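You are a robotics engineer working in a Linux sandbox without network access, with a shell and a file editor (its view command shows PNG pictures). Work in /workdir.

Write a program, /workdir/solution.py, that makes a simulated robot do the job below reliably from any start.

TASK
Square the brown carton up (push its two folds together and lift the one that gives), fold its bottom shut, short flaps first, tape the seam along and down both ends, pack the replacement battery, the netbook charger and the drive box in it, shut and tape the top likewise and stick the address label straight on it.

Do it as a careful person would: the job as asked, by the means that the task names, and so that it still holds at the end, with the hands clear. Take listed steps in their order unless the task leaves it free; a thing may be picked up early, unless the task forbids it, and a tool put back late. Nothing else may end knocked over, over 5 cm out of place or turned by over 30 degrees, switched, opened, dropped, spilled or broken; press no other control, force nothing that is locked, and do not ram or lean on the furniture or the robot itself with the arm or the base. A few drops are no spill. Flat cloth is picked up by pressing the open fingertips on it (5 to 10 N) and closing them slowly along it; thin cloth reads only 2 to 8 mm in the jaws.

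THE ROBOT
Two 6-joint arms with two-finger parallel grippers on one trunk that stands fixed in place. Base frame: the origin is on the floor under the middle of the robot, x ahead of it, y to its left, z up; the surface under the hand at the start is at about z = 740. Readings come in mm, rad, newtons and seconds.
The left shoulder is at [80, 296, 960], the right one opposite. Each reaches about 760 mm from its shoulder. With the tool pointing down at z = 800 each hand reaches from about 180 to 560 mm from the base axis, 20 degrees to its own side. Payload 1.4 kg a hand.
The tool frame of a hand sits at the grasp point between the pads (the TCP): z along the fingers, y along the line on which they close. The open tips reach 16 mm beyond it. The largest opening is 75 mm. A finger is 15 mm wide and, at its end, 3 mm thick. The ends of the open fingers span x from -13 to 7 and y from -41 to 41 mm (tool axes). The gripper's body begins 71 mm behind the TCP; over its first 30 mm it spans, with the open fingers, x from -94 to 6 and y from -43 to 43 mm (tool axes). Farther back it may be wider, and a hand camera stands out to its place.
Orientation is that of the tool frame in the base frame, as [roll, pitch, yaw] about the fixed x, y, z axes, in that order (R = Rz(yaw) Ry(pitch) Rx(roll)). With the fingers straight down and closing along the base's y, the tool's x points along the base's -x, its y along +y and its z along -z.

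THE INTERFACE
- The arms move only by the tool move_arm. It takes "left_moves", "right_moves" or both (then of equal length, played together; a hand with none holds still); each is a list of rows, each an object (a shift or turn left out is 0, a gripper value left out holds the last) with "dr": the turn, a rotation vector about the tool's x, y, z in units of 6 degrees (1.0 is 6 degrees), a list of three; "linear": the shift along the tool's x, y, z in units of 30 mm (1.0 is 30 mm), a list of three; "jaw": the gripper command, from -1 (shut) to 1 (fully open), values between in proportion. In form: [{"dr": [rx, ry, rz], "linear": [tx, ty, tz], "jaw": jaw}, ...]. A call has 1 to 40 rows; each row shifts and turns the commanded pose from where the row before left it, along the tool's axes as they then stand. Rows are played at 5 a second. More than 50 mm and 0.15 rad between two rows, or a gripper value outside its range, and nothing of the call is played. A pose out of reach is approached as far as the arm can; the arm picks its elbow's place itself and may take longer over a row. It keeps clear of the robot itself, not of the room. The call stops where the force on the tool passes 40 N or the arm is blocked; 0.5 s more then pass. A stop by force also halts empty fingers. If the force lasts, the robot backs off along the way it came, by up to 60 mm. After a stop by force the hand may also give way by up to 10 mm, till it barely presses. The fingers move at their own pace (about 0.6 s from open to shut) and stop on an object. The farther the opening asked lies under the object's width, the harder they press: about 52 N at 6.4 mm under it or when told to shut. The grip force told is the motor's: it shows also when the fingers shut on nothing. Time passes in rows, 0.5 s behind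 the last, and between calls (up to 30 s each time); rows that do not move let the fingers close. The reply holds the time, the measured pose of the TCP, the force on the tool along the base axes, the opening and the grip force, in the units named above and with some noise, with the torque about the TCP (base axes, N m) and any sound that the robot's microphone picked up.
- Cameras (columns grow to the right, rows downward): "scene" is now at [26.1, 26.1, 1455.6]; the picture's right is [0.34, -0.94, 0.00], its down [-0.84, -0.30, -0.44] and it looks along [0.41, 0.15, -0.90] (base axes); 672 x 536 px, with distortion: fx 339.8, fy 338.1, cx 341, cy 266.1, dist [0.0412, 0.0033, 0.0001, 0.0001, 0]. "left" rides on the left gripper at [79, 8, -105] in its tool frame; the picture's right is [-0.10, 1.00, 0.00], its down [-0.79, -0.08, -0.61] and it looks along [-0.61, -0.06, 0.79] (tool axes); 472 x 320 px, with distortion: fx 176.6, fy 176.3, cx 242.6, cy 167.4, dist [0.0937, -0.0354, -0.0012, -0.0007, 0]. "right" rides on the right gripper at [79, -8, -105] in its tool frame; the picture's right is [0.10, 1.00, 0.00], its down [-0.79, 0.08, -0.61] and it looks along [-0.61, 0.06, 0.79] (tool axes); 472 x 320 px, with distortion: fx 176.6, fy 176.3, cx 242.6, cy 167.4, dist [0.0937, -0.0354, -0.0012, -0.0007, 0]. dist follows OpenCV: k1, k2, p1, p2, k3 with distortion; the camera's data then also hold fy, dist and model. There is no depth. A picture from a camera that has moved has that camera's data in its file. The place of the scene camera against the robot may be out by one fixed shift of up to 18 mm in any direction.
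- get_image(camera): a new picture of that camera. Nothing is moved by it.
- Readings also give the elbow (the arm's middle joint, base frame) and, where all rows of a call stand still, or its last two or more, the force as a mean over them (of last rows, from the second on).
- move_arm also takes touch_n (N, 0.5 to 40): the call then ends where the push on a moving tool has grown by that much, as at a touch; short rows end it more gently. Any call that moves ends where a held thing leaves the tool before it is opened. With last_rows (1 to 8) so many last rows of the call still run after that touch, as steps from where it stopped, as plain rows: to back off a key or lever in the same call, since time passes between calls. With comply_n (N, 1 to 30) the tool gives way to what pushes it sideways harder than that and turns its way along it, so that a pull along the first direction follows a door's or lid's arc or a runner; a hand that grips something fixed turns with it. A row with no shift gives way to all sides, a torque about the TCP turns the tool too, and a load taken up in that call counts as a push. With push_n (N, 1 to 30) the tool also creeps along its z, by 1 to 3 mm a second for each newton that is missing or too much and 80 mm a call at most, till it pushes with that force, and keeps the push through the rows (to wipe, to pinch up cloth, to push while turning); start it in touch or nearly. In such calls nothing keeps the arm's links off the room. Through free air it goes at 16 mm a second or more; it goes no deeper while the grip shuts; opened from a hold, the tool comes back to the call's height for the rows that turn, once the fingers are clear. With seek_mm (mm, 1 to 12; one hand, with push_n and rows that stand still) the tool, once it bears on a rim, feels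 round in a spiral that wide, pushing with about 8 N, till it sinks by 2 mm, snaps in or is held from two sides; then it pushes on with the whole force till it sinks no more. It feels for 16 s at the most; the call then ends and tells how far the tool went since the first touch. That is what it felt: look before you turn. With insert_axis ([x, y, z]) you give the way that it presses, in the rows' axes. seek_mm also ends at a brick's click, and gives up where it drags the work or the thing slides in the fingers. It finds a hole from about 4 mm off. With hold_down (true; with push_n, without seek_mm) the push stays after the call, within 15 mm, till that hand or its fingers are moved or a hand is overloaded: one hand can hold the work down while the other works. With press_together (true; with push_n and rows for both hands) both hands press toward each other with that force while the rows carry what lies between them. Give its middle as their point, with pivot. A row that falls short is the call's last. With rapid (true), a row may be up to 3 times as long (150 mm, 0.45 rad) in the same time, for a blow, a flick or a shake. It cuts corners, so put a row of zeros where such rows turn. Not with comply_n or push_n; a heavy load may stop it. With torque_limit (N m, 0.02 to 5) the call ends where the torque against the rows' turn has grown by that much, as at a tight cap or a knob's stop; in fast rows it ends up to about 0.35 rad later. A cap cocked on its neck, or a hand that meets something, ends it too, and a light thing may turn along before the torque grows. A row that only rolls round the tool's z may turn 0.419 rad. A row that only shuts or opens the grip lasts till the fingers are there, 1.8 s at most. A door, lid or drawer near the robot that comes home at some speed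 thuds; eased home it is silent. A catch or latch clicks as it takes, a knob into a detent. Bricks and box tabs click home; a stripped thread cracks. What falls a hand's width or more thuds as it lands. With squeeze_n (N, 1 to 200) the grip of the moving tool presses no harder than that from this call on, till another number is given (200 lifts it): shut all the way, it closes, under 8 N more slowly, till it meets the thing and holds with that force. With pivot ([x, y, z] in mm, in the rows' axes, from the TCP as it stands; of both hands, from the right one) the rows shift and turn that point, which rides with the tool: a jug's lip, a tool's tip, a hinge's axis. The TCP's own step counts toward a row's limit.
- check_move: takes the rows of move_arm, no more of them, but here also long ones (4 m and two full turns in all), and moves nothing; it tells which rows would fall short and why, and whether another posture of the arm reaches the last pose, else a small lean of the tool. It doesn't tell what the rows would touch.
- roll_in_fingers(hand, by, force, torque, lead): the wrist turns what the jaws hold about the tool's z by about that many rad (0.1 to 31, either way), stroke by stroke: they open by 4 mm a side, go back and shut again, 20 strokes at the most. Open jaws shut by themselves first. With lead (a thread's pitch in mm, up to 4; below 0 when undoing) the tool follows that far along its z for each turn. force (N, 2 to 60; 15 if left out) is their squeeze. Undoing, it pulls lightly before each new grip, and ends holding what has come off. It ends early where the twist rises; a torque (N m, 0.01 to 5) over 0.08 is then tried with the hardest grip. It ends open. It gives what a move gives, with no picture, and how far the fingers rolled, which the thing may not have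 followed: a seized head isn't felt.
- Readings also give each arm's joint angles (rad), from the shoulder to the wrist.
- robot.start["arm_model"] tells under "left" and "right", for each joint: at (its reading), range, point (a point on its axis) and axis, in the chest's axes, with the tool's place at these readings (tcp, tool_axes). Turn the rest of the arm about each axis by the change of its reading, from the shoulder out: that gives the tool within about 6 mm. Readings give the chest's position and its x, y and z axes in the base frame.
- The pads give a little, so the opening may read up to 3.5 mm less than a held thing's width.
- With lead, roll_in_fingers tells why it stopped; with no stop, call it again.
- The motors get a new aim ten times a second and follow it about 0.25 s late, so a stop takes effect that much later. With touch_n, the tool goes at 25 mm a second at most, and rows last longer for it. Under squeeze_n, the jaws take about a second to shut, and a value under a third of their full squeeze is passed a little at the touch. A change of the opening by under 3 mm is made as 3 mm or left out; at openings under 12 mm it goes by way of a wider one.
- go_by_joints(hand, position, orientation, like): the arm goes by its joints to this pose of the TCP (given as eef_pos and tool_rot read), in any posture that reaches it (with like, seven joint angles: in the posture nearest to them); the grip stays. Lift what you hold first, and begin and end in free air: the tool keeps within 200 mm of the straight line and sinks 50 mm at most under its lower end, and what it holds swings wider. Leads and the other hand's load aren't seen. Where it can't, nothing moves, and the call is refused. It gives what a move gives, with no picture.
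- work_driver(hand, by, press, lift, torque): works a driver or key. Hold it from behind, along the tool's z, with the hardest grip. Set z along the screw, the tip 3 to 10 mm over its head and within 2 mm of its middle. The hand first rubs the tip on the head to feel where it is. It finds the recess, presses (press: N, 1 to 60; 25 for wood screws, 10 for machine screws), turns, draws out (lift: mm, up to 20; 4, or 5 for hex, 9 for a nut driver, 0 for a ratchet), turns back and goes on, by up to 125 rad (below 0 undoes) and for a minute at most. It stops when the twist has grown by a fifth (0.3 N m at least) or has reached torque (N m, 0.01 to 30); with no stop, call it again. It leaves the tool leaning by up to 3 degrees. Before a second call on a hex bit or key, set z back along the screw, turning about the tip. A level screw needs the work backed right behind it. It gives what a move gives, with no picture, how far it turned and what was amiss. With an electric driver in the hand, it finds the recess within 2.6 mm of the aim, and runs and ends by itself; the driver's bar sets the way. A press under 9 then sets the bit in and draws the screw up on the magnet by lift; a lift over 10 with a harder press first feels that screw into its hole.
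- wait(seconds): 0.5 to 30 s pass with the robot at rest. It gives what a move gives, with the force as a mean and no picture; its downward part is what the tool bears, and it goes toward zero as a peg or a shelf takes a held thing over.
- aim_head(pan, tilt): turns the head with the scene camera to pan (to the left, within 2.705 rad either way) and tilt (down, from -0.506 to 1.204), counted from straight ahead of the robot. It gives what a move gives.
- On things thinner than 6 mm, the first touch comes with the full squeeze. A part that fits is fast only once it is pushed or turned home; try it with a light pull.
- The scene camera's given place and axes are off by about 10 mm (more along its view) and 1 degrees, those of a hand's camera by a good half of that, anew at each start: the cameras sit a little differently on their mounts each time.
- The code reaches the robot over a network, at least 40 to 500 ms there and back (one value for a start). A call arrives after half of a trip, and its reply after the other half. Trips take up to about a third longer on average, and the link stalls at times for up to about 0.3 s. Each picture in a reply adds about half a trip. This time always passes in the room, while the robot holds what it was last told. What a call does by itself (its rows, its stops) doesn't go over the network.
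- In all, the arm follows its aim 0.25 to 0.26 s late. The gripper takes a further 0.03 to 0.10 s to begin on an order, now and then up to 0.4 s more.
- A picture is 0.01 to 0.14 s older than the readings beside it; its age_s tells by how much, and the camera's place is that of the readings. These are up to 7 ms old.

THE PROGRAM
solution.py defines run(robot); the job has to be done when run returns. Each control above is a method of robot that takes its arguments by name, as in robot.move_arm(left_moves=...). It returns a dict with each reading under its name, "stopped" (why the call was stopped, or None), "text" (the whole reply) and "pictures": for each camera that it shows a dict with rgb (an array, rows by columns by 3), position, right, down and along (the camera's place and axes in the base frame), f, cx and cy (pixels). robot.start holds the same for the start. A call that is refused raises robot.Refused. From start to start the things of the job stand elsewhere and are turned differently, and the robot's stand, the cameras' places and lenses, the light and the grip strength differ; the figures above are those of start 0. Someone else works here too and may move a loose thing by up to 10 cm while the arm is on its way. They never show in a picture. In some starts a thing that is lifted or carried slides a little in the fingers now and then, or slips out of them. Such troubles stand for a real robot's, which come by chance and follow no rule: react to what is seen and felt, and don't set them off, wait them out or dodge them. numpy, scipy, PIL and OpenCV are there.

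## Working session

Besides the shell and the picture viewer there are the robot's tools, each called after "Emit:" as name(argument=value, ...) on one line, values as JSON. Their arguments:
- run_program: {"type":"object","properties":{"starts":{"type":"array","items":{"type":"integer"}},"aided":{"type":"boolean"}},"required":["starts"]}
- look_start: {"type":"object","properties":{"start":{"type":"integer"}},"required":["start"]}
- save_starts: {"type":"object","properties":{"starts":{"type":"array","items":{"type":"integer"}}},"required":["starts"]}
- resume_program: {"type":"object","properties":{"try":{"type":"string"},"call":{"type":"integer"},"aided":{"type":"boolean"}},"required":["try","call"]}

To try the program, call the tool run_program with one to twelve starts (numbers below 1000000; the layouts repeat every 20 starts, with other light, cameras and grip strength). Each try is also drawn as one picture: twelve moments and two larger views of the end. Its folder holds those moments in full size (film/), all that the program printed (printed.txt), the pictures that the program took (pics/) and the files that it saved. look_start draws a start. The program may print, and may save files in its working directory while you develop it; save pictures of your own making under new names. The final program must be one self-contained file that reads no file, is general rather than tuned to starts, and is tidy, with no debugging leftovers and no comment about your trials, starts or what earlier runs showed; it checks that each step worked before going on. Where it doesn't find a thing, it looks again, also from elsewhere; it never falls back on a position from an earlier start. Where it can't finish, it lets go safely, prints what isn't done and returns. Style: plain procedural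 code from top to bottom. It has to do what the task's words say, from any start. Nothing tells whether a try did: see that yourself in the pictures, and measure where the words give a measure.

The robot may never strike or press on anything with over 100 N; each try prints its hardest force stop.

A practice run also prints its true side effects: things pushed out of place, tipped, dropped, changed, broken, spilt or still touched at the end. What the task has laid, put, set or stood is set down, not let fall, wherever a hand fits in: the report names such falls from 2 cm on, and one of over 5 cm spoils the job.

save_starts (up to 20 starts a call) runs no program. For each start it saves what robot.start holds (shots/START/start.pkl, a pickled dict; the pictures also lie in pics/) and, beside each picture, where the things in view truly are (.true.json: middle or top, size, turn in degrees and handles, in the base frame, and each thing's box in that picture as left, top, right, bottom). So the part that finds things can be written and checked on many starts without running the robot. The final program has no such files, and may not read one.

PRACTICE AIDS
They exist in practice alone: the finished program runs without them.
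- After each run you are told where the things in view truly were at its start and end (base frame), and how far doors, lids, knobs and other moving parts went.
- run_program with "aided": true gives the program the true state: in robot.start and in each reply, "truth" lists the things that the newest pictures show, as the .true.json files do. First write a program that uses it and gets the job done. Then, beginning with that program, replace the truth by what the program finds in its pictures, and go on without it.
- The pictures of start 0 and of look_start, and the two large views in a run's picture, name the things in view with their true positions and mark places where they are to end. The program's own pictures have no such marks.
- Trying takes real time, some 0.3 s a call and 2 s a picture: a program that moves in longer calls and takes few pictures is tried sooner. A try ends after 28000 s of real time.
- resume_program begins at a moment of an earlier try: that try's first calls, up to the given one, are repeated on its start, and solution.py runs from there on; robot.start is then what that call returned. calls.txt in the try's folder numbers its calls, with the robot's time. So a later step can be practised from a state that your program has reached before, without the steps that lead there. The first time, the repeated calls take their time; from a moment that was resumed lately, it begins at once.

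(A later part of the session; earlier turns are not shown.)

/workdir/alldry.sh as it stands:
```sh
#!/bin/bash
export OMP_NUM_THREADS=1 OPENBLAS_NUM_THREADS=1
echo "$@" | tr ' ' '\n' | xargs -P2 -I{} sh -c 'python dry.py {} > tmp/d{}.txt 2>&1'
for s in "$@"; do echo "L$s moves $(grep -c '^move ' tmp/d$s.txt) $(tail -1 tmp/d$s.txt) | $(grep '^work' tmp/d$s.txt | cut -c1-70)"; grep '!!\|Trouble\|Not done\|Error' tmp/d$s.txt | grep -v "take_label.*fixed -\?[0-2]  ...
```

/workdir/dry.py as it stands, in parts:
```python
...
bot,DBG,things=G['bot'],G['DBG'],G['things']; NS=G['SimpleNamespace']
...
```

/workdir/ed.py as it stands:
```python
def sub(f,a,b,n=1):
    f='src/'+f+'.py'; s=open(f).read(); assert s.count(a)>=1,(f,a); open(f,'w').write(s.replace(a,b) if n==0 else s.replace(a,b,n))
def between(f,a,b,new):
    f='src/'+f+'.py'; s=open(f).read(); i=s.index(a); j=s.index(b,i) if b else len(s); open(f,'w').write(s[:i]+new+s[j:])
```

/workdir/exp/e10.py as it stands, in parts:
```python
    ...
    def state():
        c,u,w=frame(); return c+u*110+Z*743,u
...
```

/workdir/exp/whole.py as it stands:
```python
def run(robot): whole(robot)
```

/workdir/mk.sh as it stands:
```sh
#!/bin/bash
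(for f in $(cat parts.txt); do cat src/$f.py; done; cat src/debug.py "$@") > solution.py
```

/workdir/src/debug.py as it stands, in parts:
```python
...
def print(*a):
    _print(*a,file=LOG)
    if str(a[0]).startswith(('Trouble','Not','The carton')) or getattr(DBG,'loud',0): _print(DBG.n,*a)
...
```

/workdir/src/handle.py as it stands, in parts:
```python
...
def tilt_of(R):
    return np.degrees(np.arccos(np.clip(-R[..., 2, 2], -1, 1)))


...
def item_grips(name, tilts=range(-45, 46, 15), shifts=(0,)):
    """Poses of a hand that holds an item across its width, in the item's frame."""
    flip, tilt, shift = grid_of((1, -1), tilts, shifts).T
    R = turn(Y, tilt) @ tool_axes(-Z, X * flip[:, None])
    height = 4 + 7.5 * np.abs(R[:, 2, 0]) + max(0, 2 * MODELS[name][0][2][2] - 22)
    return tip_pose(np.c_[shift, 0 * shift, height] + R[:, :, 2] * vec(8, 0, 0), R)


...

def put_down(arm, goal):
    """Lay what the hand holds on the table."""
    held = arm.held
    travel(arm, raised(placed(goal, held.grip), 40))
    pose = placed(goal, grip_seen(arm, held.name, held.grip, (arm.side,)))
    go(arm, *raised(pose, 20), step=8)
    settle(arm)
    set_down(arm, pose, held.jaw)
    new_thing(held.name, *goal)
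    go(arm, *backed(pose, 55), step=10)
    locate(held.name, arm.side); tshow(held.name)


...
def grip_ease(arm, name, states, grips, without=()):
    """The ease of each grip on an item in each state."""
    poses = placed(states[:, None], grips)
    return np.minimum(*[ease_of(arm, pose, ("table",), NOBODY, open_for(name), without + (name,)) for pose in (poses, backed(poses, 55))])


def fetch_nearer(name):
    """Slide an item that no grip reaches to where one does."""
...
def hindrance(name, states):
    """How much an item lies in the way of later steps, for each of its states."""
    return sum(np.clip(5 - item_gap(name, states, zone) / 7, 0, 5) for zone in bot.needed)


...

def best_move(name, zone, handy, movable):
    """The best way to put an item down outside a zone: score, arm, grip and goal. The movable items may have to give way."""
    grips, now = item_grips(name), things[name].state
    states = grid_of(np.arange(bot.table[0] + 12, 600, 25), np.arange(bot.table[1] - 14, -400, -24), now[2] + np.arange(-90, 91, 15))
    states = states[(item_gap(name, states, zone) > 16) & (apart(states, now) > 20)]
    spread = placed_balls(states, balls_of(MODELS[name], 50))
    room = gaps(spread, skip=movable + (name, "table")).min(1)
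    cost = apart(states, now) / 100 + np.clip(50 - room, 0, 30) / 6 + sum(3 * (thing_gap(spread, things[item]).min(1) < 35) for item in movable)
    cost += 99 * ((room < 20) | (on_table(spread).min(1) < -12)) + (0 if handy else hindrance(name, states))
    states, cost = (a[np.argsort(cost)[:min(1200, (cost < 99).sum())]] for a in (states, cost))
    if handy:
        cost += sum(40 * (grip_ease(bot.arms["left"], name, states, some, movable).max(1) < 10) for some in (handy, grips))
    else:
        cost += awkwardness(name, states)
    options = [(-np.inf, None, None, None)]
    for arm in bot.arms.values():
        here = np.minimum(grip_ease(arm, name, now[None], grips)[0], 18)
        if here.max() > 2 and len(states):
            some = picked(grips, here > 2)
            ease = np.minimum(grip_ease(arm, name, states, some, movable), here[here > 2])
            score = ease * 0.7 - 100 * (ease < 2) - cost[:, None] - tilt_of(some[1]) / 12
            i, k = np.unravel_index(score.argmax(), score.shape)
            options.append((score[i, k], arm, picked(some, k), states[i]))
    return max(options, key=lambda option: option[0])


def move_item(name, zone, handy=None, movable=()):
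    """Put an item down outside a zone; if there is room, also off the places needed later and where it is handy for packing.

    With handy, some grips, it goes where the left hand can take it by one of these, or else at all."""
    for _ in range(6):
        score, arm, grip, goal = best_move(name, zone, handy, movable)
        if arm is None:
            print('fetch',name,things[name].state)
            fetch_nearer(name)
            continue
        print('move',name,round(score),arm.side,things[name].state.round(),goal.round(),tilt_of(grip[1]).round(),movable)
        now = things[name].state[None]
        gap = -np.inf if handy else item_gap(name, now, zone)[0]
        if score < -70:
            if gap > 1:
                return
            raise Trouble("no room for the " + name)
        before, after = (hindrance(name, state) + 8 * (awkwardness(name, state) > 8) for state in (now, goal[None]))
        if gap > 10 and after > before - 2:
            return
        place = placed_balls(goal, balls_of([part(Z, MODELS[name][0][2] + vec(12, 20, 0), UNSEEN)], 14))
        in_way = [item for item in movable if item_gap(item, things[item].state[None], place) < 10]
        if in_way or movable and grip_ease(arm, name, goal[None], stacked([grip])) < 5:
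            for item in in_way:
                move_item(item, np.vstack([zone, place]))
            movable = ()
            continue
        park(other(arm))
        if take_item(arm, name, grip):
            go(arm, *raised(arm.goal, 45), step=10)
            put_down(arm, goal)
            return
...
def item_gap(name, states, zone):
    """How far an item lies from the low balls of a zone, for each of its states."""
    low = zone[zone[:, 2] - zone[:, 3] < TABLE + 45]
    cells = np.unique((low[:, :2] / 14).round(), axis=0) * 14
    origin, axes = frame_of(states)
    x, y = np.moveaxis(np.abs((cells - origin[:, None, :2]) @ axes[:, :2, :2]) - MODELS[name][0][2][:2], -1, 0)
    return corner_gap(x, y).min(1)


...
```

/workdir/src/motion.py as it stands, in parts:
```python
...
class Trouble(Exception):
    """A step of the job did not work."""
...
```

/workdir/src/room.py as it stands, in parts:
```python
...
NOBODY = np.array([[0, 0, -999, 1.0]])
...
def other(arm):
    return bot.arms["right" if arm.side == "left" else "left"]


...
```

```bash
cd /workdir && sed -n '/===== 8/,$p' tmp/d11.txt | cut -c1-200; sed -n 1,20p tmp/d11.txt | cut -c1-200; cat src/room.py | sed -n 12,82p;  sed -n 105,180p src/room.py
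```

```text
===== 8 tip the carton over t None
tipping [430.3 159.9 180. ] score -1 way 2 tools 28
move battery -176 left [577. 184.  96.] [ 427. -272.  141.] 45.0 ()
move drive box -21 left [352. 232. 148.] [ 327. -320.  118.] 45.0 ()
take drive box left 55.0
tipping [430.3 159.9 180. ] score 11 way 1 tools 28
fetch battery [577.  184.   95.8]
Trouble: the battery is out of reach
tipping [430.3 159.9 180. ] score 11 way 1 tools 28
fetch battery [577.  184.   95.8]
Trouble: the battery is out of reach
tipping [430.3 159.9 180. ] score 11 way 1 tools 28
fetch battery [577.  184.   95.8]
Trouble: the battery is out of reach
Not done 8 tip the carton over
dry end, calls 248 cpu 52
(np.float64(290.0), np.float64(270.0)) {'leaflet': array([813.,  13., -87.]), 'feeder': array([ 694., -299.,  -96.]), 'gun': array([ 523., -502.,    7.]), 'carton': array([ 484., -153.,  -93.]), 'driv
===== 0 plan the work t None
work 9 [410.  40. 170.] [-54.8  20.    6. ] 123.21005888312965 13.60339063741921
ready [ 523.4 -501.7    7. ] [ 508.4 -516.7   37. ] 20.24807650117227
tipping [430. 160. 180.] score 5 way 0 tools 28
===== 1 make room t None
move battery -7 left [409. 269.  96.] [577. 184.  96.] 0.0 ('charger', 'drive box')
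move drive box -29 left [552. 193. 163.] [327. 136. 118.] 15.0 ()
take drive box left 55.0
move battery -4 left [409. 269.  96.] [577. 184.  96.] 0.0 ()
take battery left 44.2
move charger 1 left [461.  60. 149.] [ 302. -176.   89.] 15.0 ('drive box',)
take charger left 38.0
move drive box -21 left [327. 136. 118.] [352. 232. 148.] 0.0 ()
take drive box left 55.0
===== 2 square the carton up t None
shove [ 483.6 -153.   -93.4] [ 468.6 -153.   -93.4] 20 [(array([-33., -31.,  24.]), np.float64(15.0)), (array([170.,  28.,  25.]), np.float64(0.0))]
   touch -7.000827308647672 -7.999598137493194
   at -6.405137025154659 0.5002321351365708
shapes [0.7, np.float64(0.71), np.float64(0.7), np.float64(0.7), np.float64(0.7)] [ 468.6 -153.   -93.4  161.     0.     0.     0.     0.     3. ]
NOBODY = np.array([[0, 0, -999, 1.0]])


def hand_balls(jaw, holds=()):
    """Balls that cover the fingers (the first twelve), what they hold and the hand, in the tool's axes."""
    finger = FINGER + vec(0, jaw / 2, 0, 0)
    return np.vstack([finger, finger * vec(1, -1, 1, 1), np.reshape(holds, (-1, 4)), HAND])


def balls_at(pose, balls):
    return with_radii(pose[0][..., None, :] + balls[:, :3] @ back(pose[1]), balls[:, 3])


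def body(arm, q, jaw=None, holds=None):
    """The balls of the hand, and then those of the arm."""
    p, R, pts, axes = forward(arm.side, q + arm.cal[:6])
    hand = hand_balls(arm.jaw if jaw is None else jaw, arm.holds if holds is None else holds)
    shoulder, elbow, wrist, knuckle = (pts[..., i, :] for i in (1, 2, 3, 4))
    along = (245 * (wrist - elbow) + 60 * np.cross(axes[..., 2, :], wrist - elbow)) / (245 ** 2 + 60 ** 2)
    links = [knuckle, knuckle + axes[..., 4, :] * (50 if arm.side == "left" else -50), elbow]
    links += [wrist - along * d for d in range(0, 251, 50)] + [elbow + (shoulder - elbow) * u for u in (0.25, 0.5)]
    middles = np.concatenate([p[..., None, :] + hand[:, :3] @ back(R), np.stack(links, -2)], -2) + arm.cal[6:9]
    return with_radii(middles, np.r_[hand[:, 3], 40, 36, 55, [42] * 6, 45, 45])


def corner_gap(a, b):
    return np.where((a > 0) & (b > 0), np.sqrt(a * a + b * b), np.maximum(a, b))


def box_gap(balls, box):
    """Each ball's distance from a part."""
    x, y, z = np.moveaxis(np.abs((balls[..., :3] - box[0]) @ box[1]) - box[2], -1, 0)
    return corner_gap(corner_gap(x + box[4], y + box[4]) - box[4], z) - balls[..., 3]


def ball_gap(a, b):
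    """Each of the balls a's distance from the nearest of the balls b."""
    square = (a[..., :3] ** 2).sum(-1)[..., None] + (b[..., :3] ** 2).sum(-1)[..., None, :] - 2 * a[..., :3] @ back(b[..., :3])
    return (np.sqrt(np.maximum(square, 0)) - b[..., None, :, 3]).min(-1) - a[..., 3]


def thing_gap(balls, thing, state=None):
    return np.min([box_gap(balls, piece) for piece in parts_of(thing, state)], axis=0)


def imagined(arm, **changes):
    return SimpleNamespace(**{**vars(arm), **changes})


def other(arm):
    return bot.arms["right" if arm.side == "left" else "left"]


def gaps(balls, partner=NOBODY, skip=()):
    """Each ball's distance from the table, the things on it, the trunk and the other arm."""
    gap = np.minimum(np.minimum(box_gap(balls, CHEST), box_gap(balls, NECK)), ball_gap(balls, partner) - 25)
    if "table" not in skip:
        gap = np.minimum(gap, balls[..., 2] - balls[..., 3] - TABLE)
    for thing in things.values():
        if thing.name not in skip:
            gap = np.minimum(gap, thing_gap(balls, thing))
    return gap


def trunk_gap(arm, q, jaw=None):
    """How far the arm is from where the robot, which goes by its readings, would take it for touching the trunk."""
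    jaw = arm.jaw if jaw is None else jaw
    balls = body(imagined(arm, cal=np.zeros(15)), q, jaw, [(-79, y, -60, 19) for y in (10 + jaw / 2, -10 - jaw / 2)])
    return np.minimum(box_gap(balls, CHEST).min(-1), ball_gap(balls[..., :24, :], SHOULDERS).min(-1))



def joint_steps(vias, step):
    """Joint angles along straight legs from via to via, about step rad apart."""
    legs = []
    for a, b in zip(vias, vias[1:]):
        length = np.abs((b - a) * vec(1.5, 1.5, 1.2, 1, 1, 0.7)).max()
        legs.append(a + (b - a) * eased(int(np.ceil(length / step)) + 1)[:, None])
    return np.vstack(legs)


def wrist_reach(q):
    """How far the wrist lies ahead of the shoulder's upright axis; the arm can't follow a pose across it."""
    return forward("left", q * vec(0, 1, 1, 1, 1, 1))[2][..., 4, 0] - 60


def route(arm, goal, want=30.0):
    """Joint angles along a way to the goal angles that keeps clear, or None."""
    start = joints_for(arm, *arm.goal)[0]
    partner = body(other(arm), other(arm).q)

    def clearance(q):
        return np.concatenate([gaps(body(arm, q), partner), trunk_gap(arm, q)[..., None]], -1)

    def lifted(q):
        p, R = forward(arm.side, q)[:2]
        return inverse(arm.side, p + chance.uniform((-20, -30, 20), (60, 30, 140)), R)[0]

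    ends = [(q, clearance(q)) for q in (start, goal)]
    chance, up = np.random.default_rng(0), vec(0, -0.3, -0.1, 0.1, 0, 0)
    lowest = np.maximum(JOINT_LO + 0.1, vec(-9, -9, 0.45, -9, -9, -9))
    least, best = np.inf, None
    for trial in range(600):
        if trial == 0:
            vias = []
        elif trial < 8:
            vias = [(start + goal) / 2 + up * trial / 2] if trial % 2 else [start + up * trial / 3, goal + up * trial / 3]
        elif trial % 6 == 3:
            vias = [lifted(start), lifted(goal)]
            vias.insert(1, (vias[0] + vias[1]) / 2 + up * chance.uniform(0, 2))
        elif trial % 3 == 2 and len(best) > 2:
            vias = [q + chance.normal(0, 0.12, 6) for q in best[1:-1]]
        else:
            vias = [start + (goal - start) * u + up * chance.uniform(0, 2) + chance.normal(0, min(0.15 + trial / 400, 0.7), 6)
                    for u in ((0.5,), (0.15, 0.85))[trial % 2]]
        vias = [start] + [np.clip(q, lowest, JOINT_HI - 0.1) for q in vias] + [goal]
        qs = joint_steps(vias, 0.09)
        allowed = np.minimum(*[gap - 3 + 25 * np.abs(qs - q).max(1)[:, None] for q, gap in ends])
        lack = max((np.minimum(allowed, want) - clearance(qs)).max(), 100 - wrist_reach(qs).min())
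        if lack < least:
            least, best = lack, vias
        if least <= trial / 25 and least < want - 8:
            return joint_steps(best, 0.085)
    return None


def travel(arm, pose):
    """Take a hand through free air to a pose. If it ends far from its aim, the robot's aim is no longer the one assumed."""
    goal, margin = joints_for(arm, *pose)
    for trial in range(3):
        qs = route(arm, np.clip(goal, JOINT_LO + 0.02, JOINT_HI - 0.02)) if margin > -0.07 else None
        if qs is None:
            raise Trouble("the %s arm finds no free way" % arm.side)
        stopped = follow((arm, list(zip(*true_pose(arm.side, qs + flex(arm, qs), arm.cal))), np.zeros(3)))
        if not stopped and (np.abs(arm.bias).max() < 0.05 or trial):
            return
        if bot.reply["stopped"]:
            break
        if not stopped:
            take_aim(arm, False)
    raise Trouble("the %s arm was stopped on its way: %s" % (arm.side, stopped))


def park(*arms):
    for arm in arms:
        if np.abs(arm.q - PARKED).max() > 0.15:
            travel(arm, true_pose(arm.side, PARKED, arm.cal))
```

```bash
cd /workdir && export OMP_NUM_THREADS=1 OPENBLAS_NUM_THREADS=1 && cat > tmp/e.py <<'EOF'
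from ed import *
between('handle','''        score, arm, grip, goal = best_move(name, zone, handy, movable)
        if arm is None:''','''        before, after = (hindrance(name, state)''','''        now = things[name].state[None]
        gap = -np.inf if handy else item_gap(name, now, zone)[0]
        score, arm, grip, goal = best_move(name, zone, handy, movable)
        if score < -70 and 1 < gap < (np.inf if arm else 10):
            return
        if arm is None:
            print('fetch',name,things[name].state)
            fetch_nearer(name)
            continue
        print('move',name,round(score),arm.side,things[name].state.round(),goal.round(),tilt_of(grip[1]).round(),movable,gap)
        if score < -70:
            raise Trouble("no room for the " + name)
''')
sub('handle','(low[:, :2] / 14).round(), axis=0) * 14','(low[:, :2] / 8).round(), axis=0) * 8')
EOF
PYTHONPATH=. python tmp/e.py; ./mk.sh exp/whole.py && ./alldry.sh 11 6; grep "^move\|fetch" tmp/d11.txt
```

```text
L11 moves 8 dry end, calls 230 cpu 51 | work 9 [410.  40. 170.] [-54.8  20.    6. ] 123.21005888312965 13.6033
Trouble: no room for the drive box
Trouble: no room for the drive box
Trouble: no room for the drive box
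Not done 8 tip the carton over
L6 moves 9 dry end, calls 513 cpu 57 | work 8 [410.  40. 170.] [-54.8  20.    6. ] 123.21005888312965 13.6033
   !! 475 ['take_label', 'label', 'attempt'] ['r'] margin 51 trunk 99 arms 99 fixed 3 
move battery -8 left [409. 269.  96.] [577. 184.  96.] 0.0 ('charger', 'drive box') 170.63220278411916
move drive box -29 left [552. 193. 163.] [327. 136. 118.] 15.0 () -27.017799406546317
move battery -5 left [409. 269.  96.] [577. 184.  96.] 0.0 () 170.63220278411916
move charger 2 left [461.  60. 149.] [ 302. -176.   89.] 15.0 ('drive box',) 15.815551918922118
move drive box -21 left [327. 136. 118.] [352. 208. 163.] 0.0 () 93.0686572675336
move drive box -182 left [352. 208. 163.] [ 327. -296.  103.] 30.0 () -25.71617452208445
move drive box -182 left [352. 208. 163.] [ 327. -296.  103.] 30.0 () -25.71617452208445
move drive box -182 left [352. 208. 163.] [ 327. -296.  103.] 30.0 () -25.71617452208445
```

```bash
cd /workdir && export OMP_NUM_THREADS=1 OPENBLAS_NUM_THREADS=1 && cat > tmp/e.py <<'EOF'
from ed import *
sub('handle','def best_move(name, zone, handy, movable):','def best_move(name, zone, handy, movable, taker="left"):')
sub('handle','''(grip_ease(bot.arms["left"], name, states, some, movable).max(1) < 10) for some in (handy, grips))''','''(grip_ease(bot.arms[taker], name, states, some, movable).max(1) < 10) for some in (handy, grips))''')
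sub('handle','''        if score < -70:
            raise Trouble("no room for the " + name)
''','''        relayed = score < -70
        if relayed:
            score, arm, grip, goal = best_move(name, NOBODY, item_grips(name), movable, other(arm).side); print('relay',score,goal)
        if score < -70:
            raise Trouble("no room for the " + name)
''')
sub('handle','''            put_down(arm, goal)
            return
    raise Trouble("the %s could not be moved" % name)''','''            put_down(arm, goal)
            if not relayed:
                return
    raise Trouble("the %s could not be moved" % name)''')
sub('handle','''by one of these, or else at all."""''','''by one of these, or else at all.
    Where the hand that reaches it finds no such place, it lays it down for the other hand."""''')
EOF
PYTHONPATH=. python tmp/e.py; ./mk.sh exp/whole.py && ./alldry.sh 11 6; grep "^move\|fetch\|relay" tmp/d11.txt tmp/d6.txt
```

```text
L11 moves 8 dry end, calls 512 cpu 55 | work 9 [410.  40. 170.] [-54.8  20.    6. ] 123.21005888312965 13.6033
L6 moves 9 dry end, calls 513 cpu 55 | work 8 [410.  40. 170.] [-54.8  20.    6. ] 123.21005888312965 13.6033
   !! 475 ['take_label', 'label', 'attempt'] ['r'] margin 51 trunk 99 arms 99 fixed 3 
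tmp/d11.txt:move battery -8 left [409. 269.  96.] [577. 184.  96.] 0.0 ('charger', 'drive box') 170.63220278411916
tmp/d11.txt:move drive box -29 left [552. 193. 163.] [327. 136. 118.] 15.0 () -27.017799406546317
tmp/d11.txt:move battery -5 left [409. 269.  96.] [577. 184.  96.] 0.0 () 170.63220278411916
tmp/d11.txt:move charger 2 left [461.  60. 149.] [ 302. -176.   89.] 15.0 ('drive box',) 15.815551918922118
tmp/d11.txt:move drive box -21 left [327. 136. 118.] [352. 208. 163.] 0.0 () 93.0686572675336
tmp/d11.txt:move drive box -182 left [352. 208. 163.] [ 327. -296.  103.] 30.0 () -25.71617452208445
tmp/d11.txt:relay 8.507577485584482 [402.  232.  193.4]
tmp/d11.txt:move drive box -15 left [402. 232. 193.] [ 402. -272.  103.] 45.0 () -25.6803875643896
tmp/d11.txt:move drive box 12 right [ 402. -272.  103.] [ 352. -224.  103.] 0.0 () -inf
tmp/d6.txt:move battery 9 left [509. 214.  34.] [527. 227. -11.] 0.0 ('charger', 'drive box') 130.712456680303
tmp/d6.txt:move charger -7 right [633. -60. 162.] [352. 227. 222.] 45.0 ('drive box',) 71.78684003807057
tmp/d6.txt:move drive box -15 right [586.  70.  74.] [277. 203. 119.] 45.0 () 47.07706309344829
tmp/d6.txt:move drive box -4 left [277. 203. 119.] [352. 227. 179.] 15.0 () -17.34743907295791
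tmp/d6.txt:move battery 9 left [527. 227. -11.] [452. 227. -11.] 0.0 ('charger', 'drive box') -inf
tmp/d6.txt:move drive box -8 left [352. 227. 179.] [ 277. -205.  104.] 15.0 () -25.160144162253573
tmp/d6.txt:move battery 12 left [527. 227. -11.] [452. 227. -11.] 0.0 () -inf
tmp/d6.txt:move drive box 5 left [ 277. -205.  104.] [577. 203. 119.] 30.0 () -21.11080884848055
tmp/d6.txt:move charger -2 right [633. -60. 162.] [402. 227. 192.] 45.0 () 98.33925485016758
```

```bash
cd /workdir
cat src/debug.py | head -100
```

```text
import pickle,os,copy,time
np.set_printoptions(precision=1,suppress=True,linewidth=170)
DBG=SimpleNamespace(T={},n=0,aid=False)
NAMES={'battery':'replacement battery','charger':'netbook charger','drive box':'drive box','feeder':'label feeder','gun':'red tape gun','leaflet':'carton leaflet','carton':'brown carton'}
_call=call
_print=print
LOG=open('log.txt','a',buffering=1)
def print(*a):
    _print(*a,file=LOG)
    if str(a[0]).startswith(('Trouble','Not','The carton')) or getattr(DBG,'loud',0): _print(DBG.n,*a)
def steps_from(k,last=99):
    for i,(name,step) in list(enumerate(STEPS))[k:last+1]:
        print('=====',i,name,'t',bot.reply.get('clock'))
        if not attempt(step): return print('Not done',i,name)
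        cshow('done',DBG.aid); checkpoint(str(i+1))
    print('The carton is done')
def whole(robot):
    connect(robot); DBG.aid='truth' in robot.start
    for t in robot.start.get('truth') or []: DBG.T[t['name']]=t
    survey(); errs(); print(bot.table,{n:t.state.round() for n,t in things.items()}); checkpoint('survey'); steps_from(0)
def call(name,**args):
    r=_call(name,**args); DBG.n+=1
    for t in r.get('truth') or []: DBG.T[t['name']]=t
    for k in r:
        if k not in bot.robot.start and 'allow a turn' not in k and 'mean' not in k and 'hardest' not in k and k not in('taken','stops so far') and 'stopped in' not in k: print(f'  [{DBG.n}] {k}: {str(r[k])[:160]}')
    if r.get('stopped'): print(f'  [{DBG.n}] STOP',r['stopped'][:200])
    return r
def world(): return dict(arms={h:dict(vars(a)) for h,a in bot.arms.items()},T=DBG.T,n=DBG.n,bot={k:v for k,v in vars(bot).items() if k not in('robot','reply','arms','labelling')},
    things={n:{**vars(t),'model':t.model.__name__ if callable(t.model) else None if t.model is MODELS.get(n) else t.model} for n,t in things.items()})
def set_world(d):
    for h,a in bot.arms.items(): vars(a).update(d['arms'][h])
    vars(bot).update(d['bot']); DBG.T=d['T']; DBG.n=d['n']; things.clear()
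    for n,t in d['things'].items(): things[n]=SimpleNamespace(**{'mirage':np.zeros(3),**t,'model':globals()[t['model']] if isinstance(t['model'],str) else t['model'] or MODELS.get(n)})
def keep(r,cam,tag):
    p=r['pictures'][cam]; cv2.imwrite(tag+'.png',p['rgb'][:,:,::-1]); pickle.dump(dict(p=p,truth=r.get('truth'),**world()),open(tag+'.pkl','wb'))
def snap(cam,tag): keep(call('get_image',camera=cam),cam,tag)
_view_from=view_from
def view_from(reply,camera):
    if bot.robot and 'stopped' in reply: keep(reply,camera,'v%03d_%s'%(DBG.n,camera))
    return _view_from(reply,camera)
def checkpoint(name,**extra):
    pickle.dump(dict(extra=extra,**world()),open(f'ck_{name}.pkl','wb')); print(f'== checkpoint {name} call {DBG.n}')
def restore(robot,path):
    L,R=connect(robot); d=pickle.load(open('/workdir/runs/'+path+'.pkl','rb')); set_world(d); take_readings(robot.start)
    return L,R,d.get('extra')
def angles(): return ' '.join('%s:%d'%(''.join(w[0] for w in n.split()[2:]),t['now']) for n,t in sorted(DBG.T.items()) if 'now' in t and abs(t['now'])>2.5 and not n.endswith(('back wall','right wall')) and not ('bottom' in n and t['now']>88))
def cpose():
    T=DBG.T; f=np.array(T['brown carton']['centre']); b=T['brown carton back wall']; n=-unit(b['axis']); v=f-np.array(b['centre']); v=unit(v-n*(v@n))
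    return (f+np.array(b['centre']))/2, np.column_stack([np.cross(v,n),v,n])
def cshow(tag='',fresh=False):
    if fresh: call('get_image',camera='scene')
    if 'brown carton' not in DBG.T: return print(f'#{DBG.n} {tag}')
    c,C=cpose(); t=DBG.T['brown carton']; print(f'#{DBG.n} {tag} c',c.round(),t['yaw'],'n',(C[:,2]*100).round().astype(int),angles())
def tshow(name,tag=''):
    t=DBG.T.get(NAMES[name],{}); print(f'#{DBG.n} {tag} {name} true',t.get('centre'),t.get('yaw'),t.get('tilt'),'mine',things[name].state if name in things else None)
def brief(arm,tag=''):
    p,R=pose_of(arm)
    print(f'   {tag} {arm.side[0]} p',p,'err',p-arm.goal[0],np.degrees(rotvec(R@arm.goal[1].T)),'felt',felt(arm),'F',arm.force.round(),'w',arm.width)
def errs():
    print('  ',*['%s%s'%(n[:3],vec(*(t.state[:2]-DBG.T[NAMES[n]]['centre'][:2]),(t.state[2]-DBG.T[NAMES[n]]['yaw']+90)%180-90).round()) for n,t in things.items() if NAMES.get(n) in DBG.T])
def flapshow(arm):
    call('get_image',camera=arm.side); p,R=pose_of(arm); T=DBG.T
    k='brown carton back bottom flap' if things['carton'].state[3]>120 else min(('brown carton back top flap','brown carton front top flap'),key=lambda n:size(T[n]['centre']-p))
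    print('   jaw',arm.jaw,arm.width,'flap in tool',((T[k]['centre']-p)@R).round(),'err',(p-arm.goal[0]).round(),angles())
def heldshow():
    if not DBG.aid: return
    m=DBG.held.model(DBG.held.state[3:]); A=m[0][1]; o=m[0][0]+Z*TABLE-A@vec(35.4,9,29.4); t=DBG.T.get('red tape gun',{}); print('      centre',o+A@vec(0,0,29),'true',t.get('centre'),'z',A[:,2]*100,'roller',o+A@ROLLER,{k:v for k,v in t.items() if k not in('name','box','centre','size')})
def nearest(arm,name='carton'):
    b=body(arm,arm.q,arm.width,()); g=np.array([box_gap(b,p) for p in parts_of(things[name])]); print('     near',*['b%d/p%d:%d'%(k%g.shape[1],k//g.shape[1],g.flat[k]) for k in np.argsort(g,None)[:4]])
def lshow():
    if 'address label' in DBG.T: print('     label',{k:v for k,v in DBG.T['address label'].items() if k not in('name','box')})
def watch(arm,target,tag,far=230,way=None):
    R=tools((0,20,40,60,75),30,30); mp,ma=MOUNT[arm.side]; ray=R@(ma@unit(vec(0,-.3,1))); p=target-ray*far-R@mp
    e=np.minimum(ease_of(arm,(p,R)),25)+(0 if way is None else 20*ray@unit(way)); k=e.argmax(); travel(arm,(p[k],R[k])); call('wait',seconds=.5); snap(arm.side,tag)
def laidshow(arm,name):
    snap(arm.side,'laid_'+name[:3])
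    if DBG.aid: cshow('out'); t=DBG.T[NAMES[name]]; o,F=frame_of(things['carton'].state); print('   true in carton',(t['centre']-o)@F,t['yaw']-things['carton'].state[2],t.get('tilt'))
LEADS=open('leads.txt','a',buffering=1)
def leadlog(arms,reply):
    for arm in arms:
        aim=arm.aim
        p,R=forward(arm.side,arm.q)[:2]; dr=np.degrees(size(rotvec(R.T@aim[1]))); dp=aim[0]-p
        if size(dp)>60 or reply['stopped']: _print(DBG.n,arm.side[0],'dr %.1f dp %.0f'%(dr,size(dp)),dp.round(),np.degrees(inverse(arm.side,*aim)[0]-arm.q),'F',arm.force.round(),'STOP' if reply['stopped'] else '',file=LEADS)
def auto(robot,count=99,aid=True):
    import glob
    connect(robot); q=np.r_[bot.arms['left'].q,bot.arms['right'].q]; best=(9,None)
    for f in sorted(glob.glob('/workdir/runs/*/ck_*.pkl')):
        if f.split('/')[3]<'081': continue
        d=pickle.load(open(f,'rb')); e=np.abs(np.r_[d['arms']['left']['q'],d['arms']['right']['q']]-q).max()
        if e<=best[0]: best=e,f
    path=best[1][14:-4]; print('resuming',path,best[0]); restore(robot,path); DBG.aid='truth' in robot.start
    k=path.split('ck_')[1]; k=0 if k=='survey' else int(k); steps_from(k,k+count-1)
```

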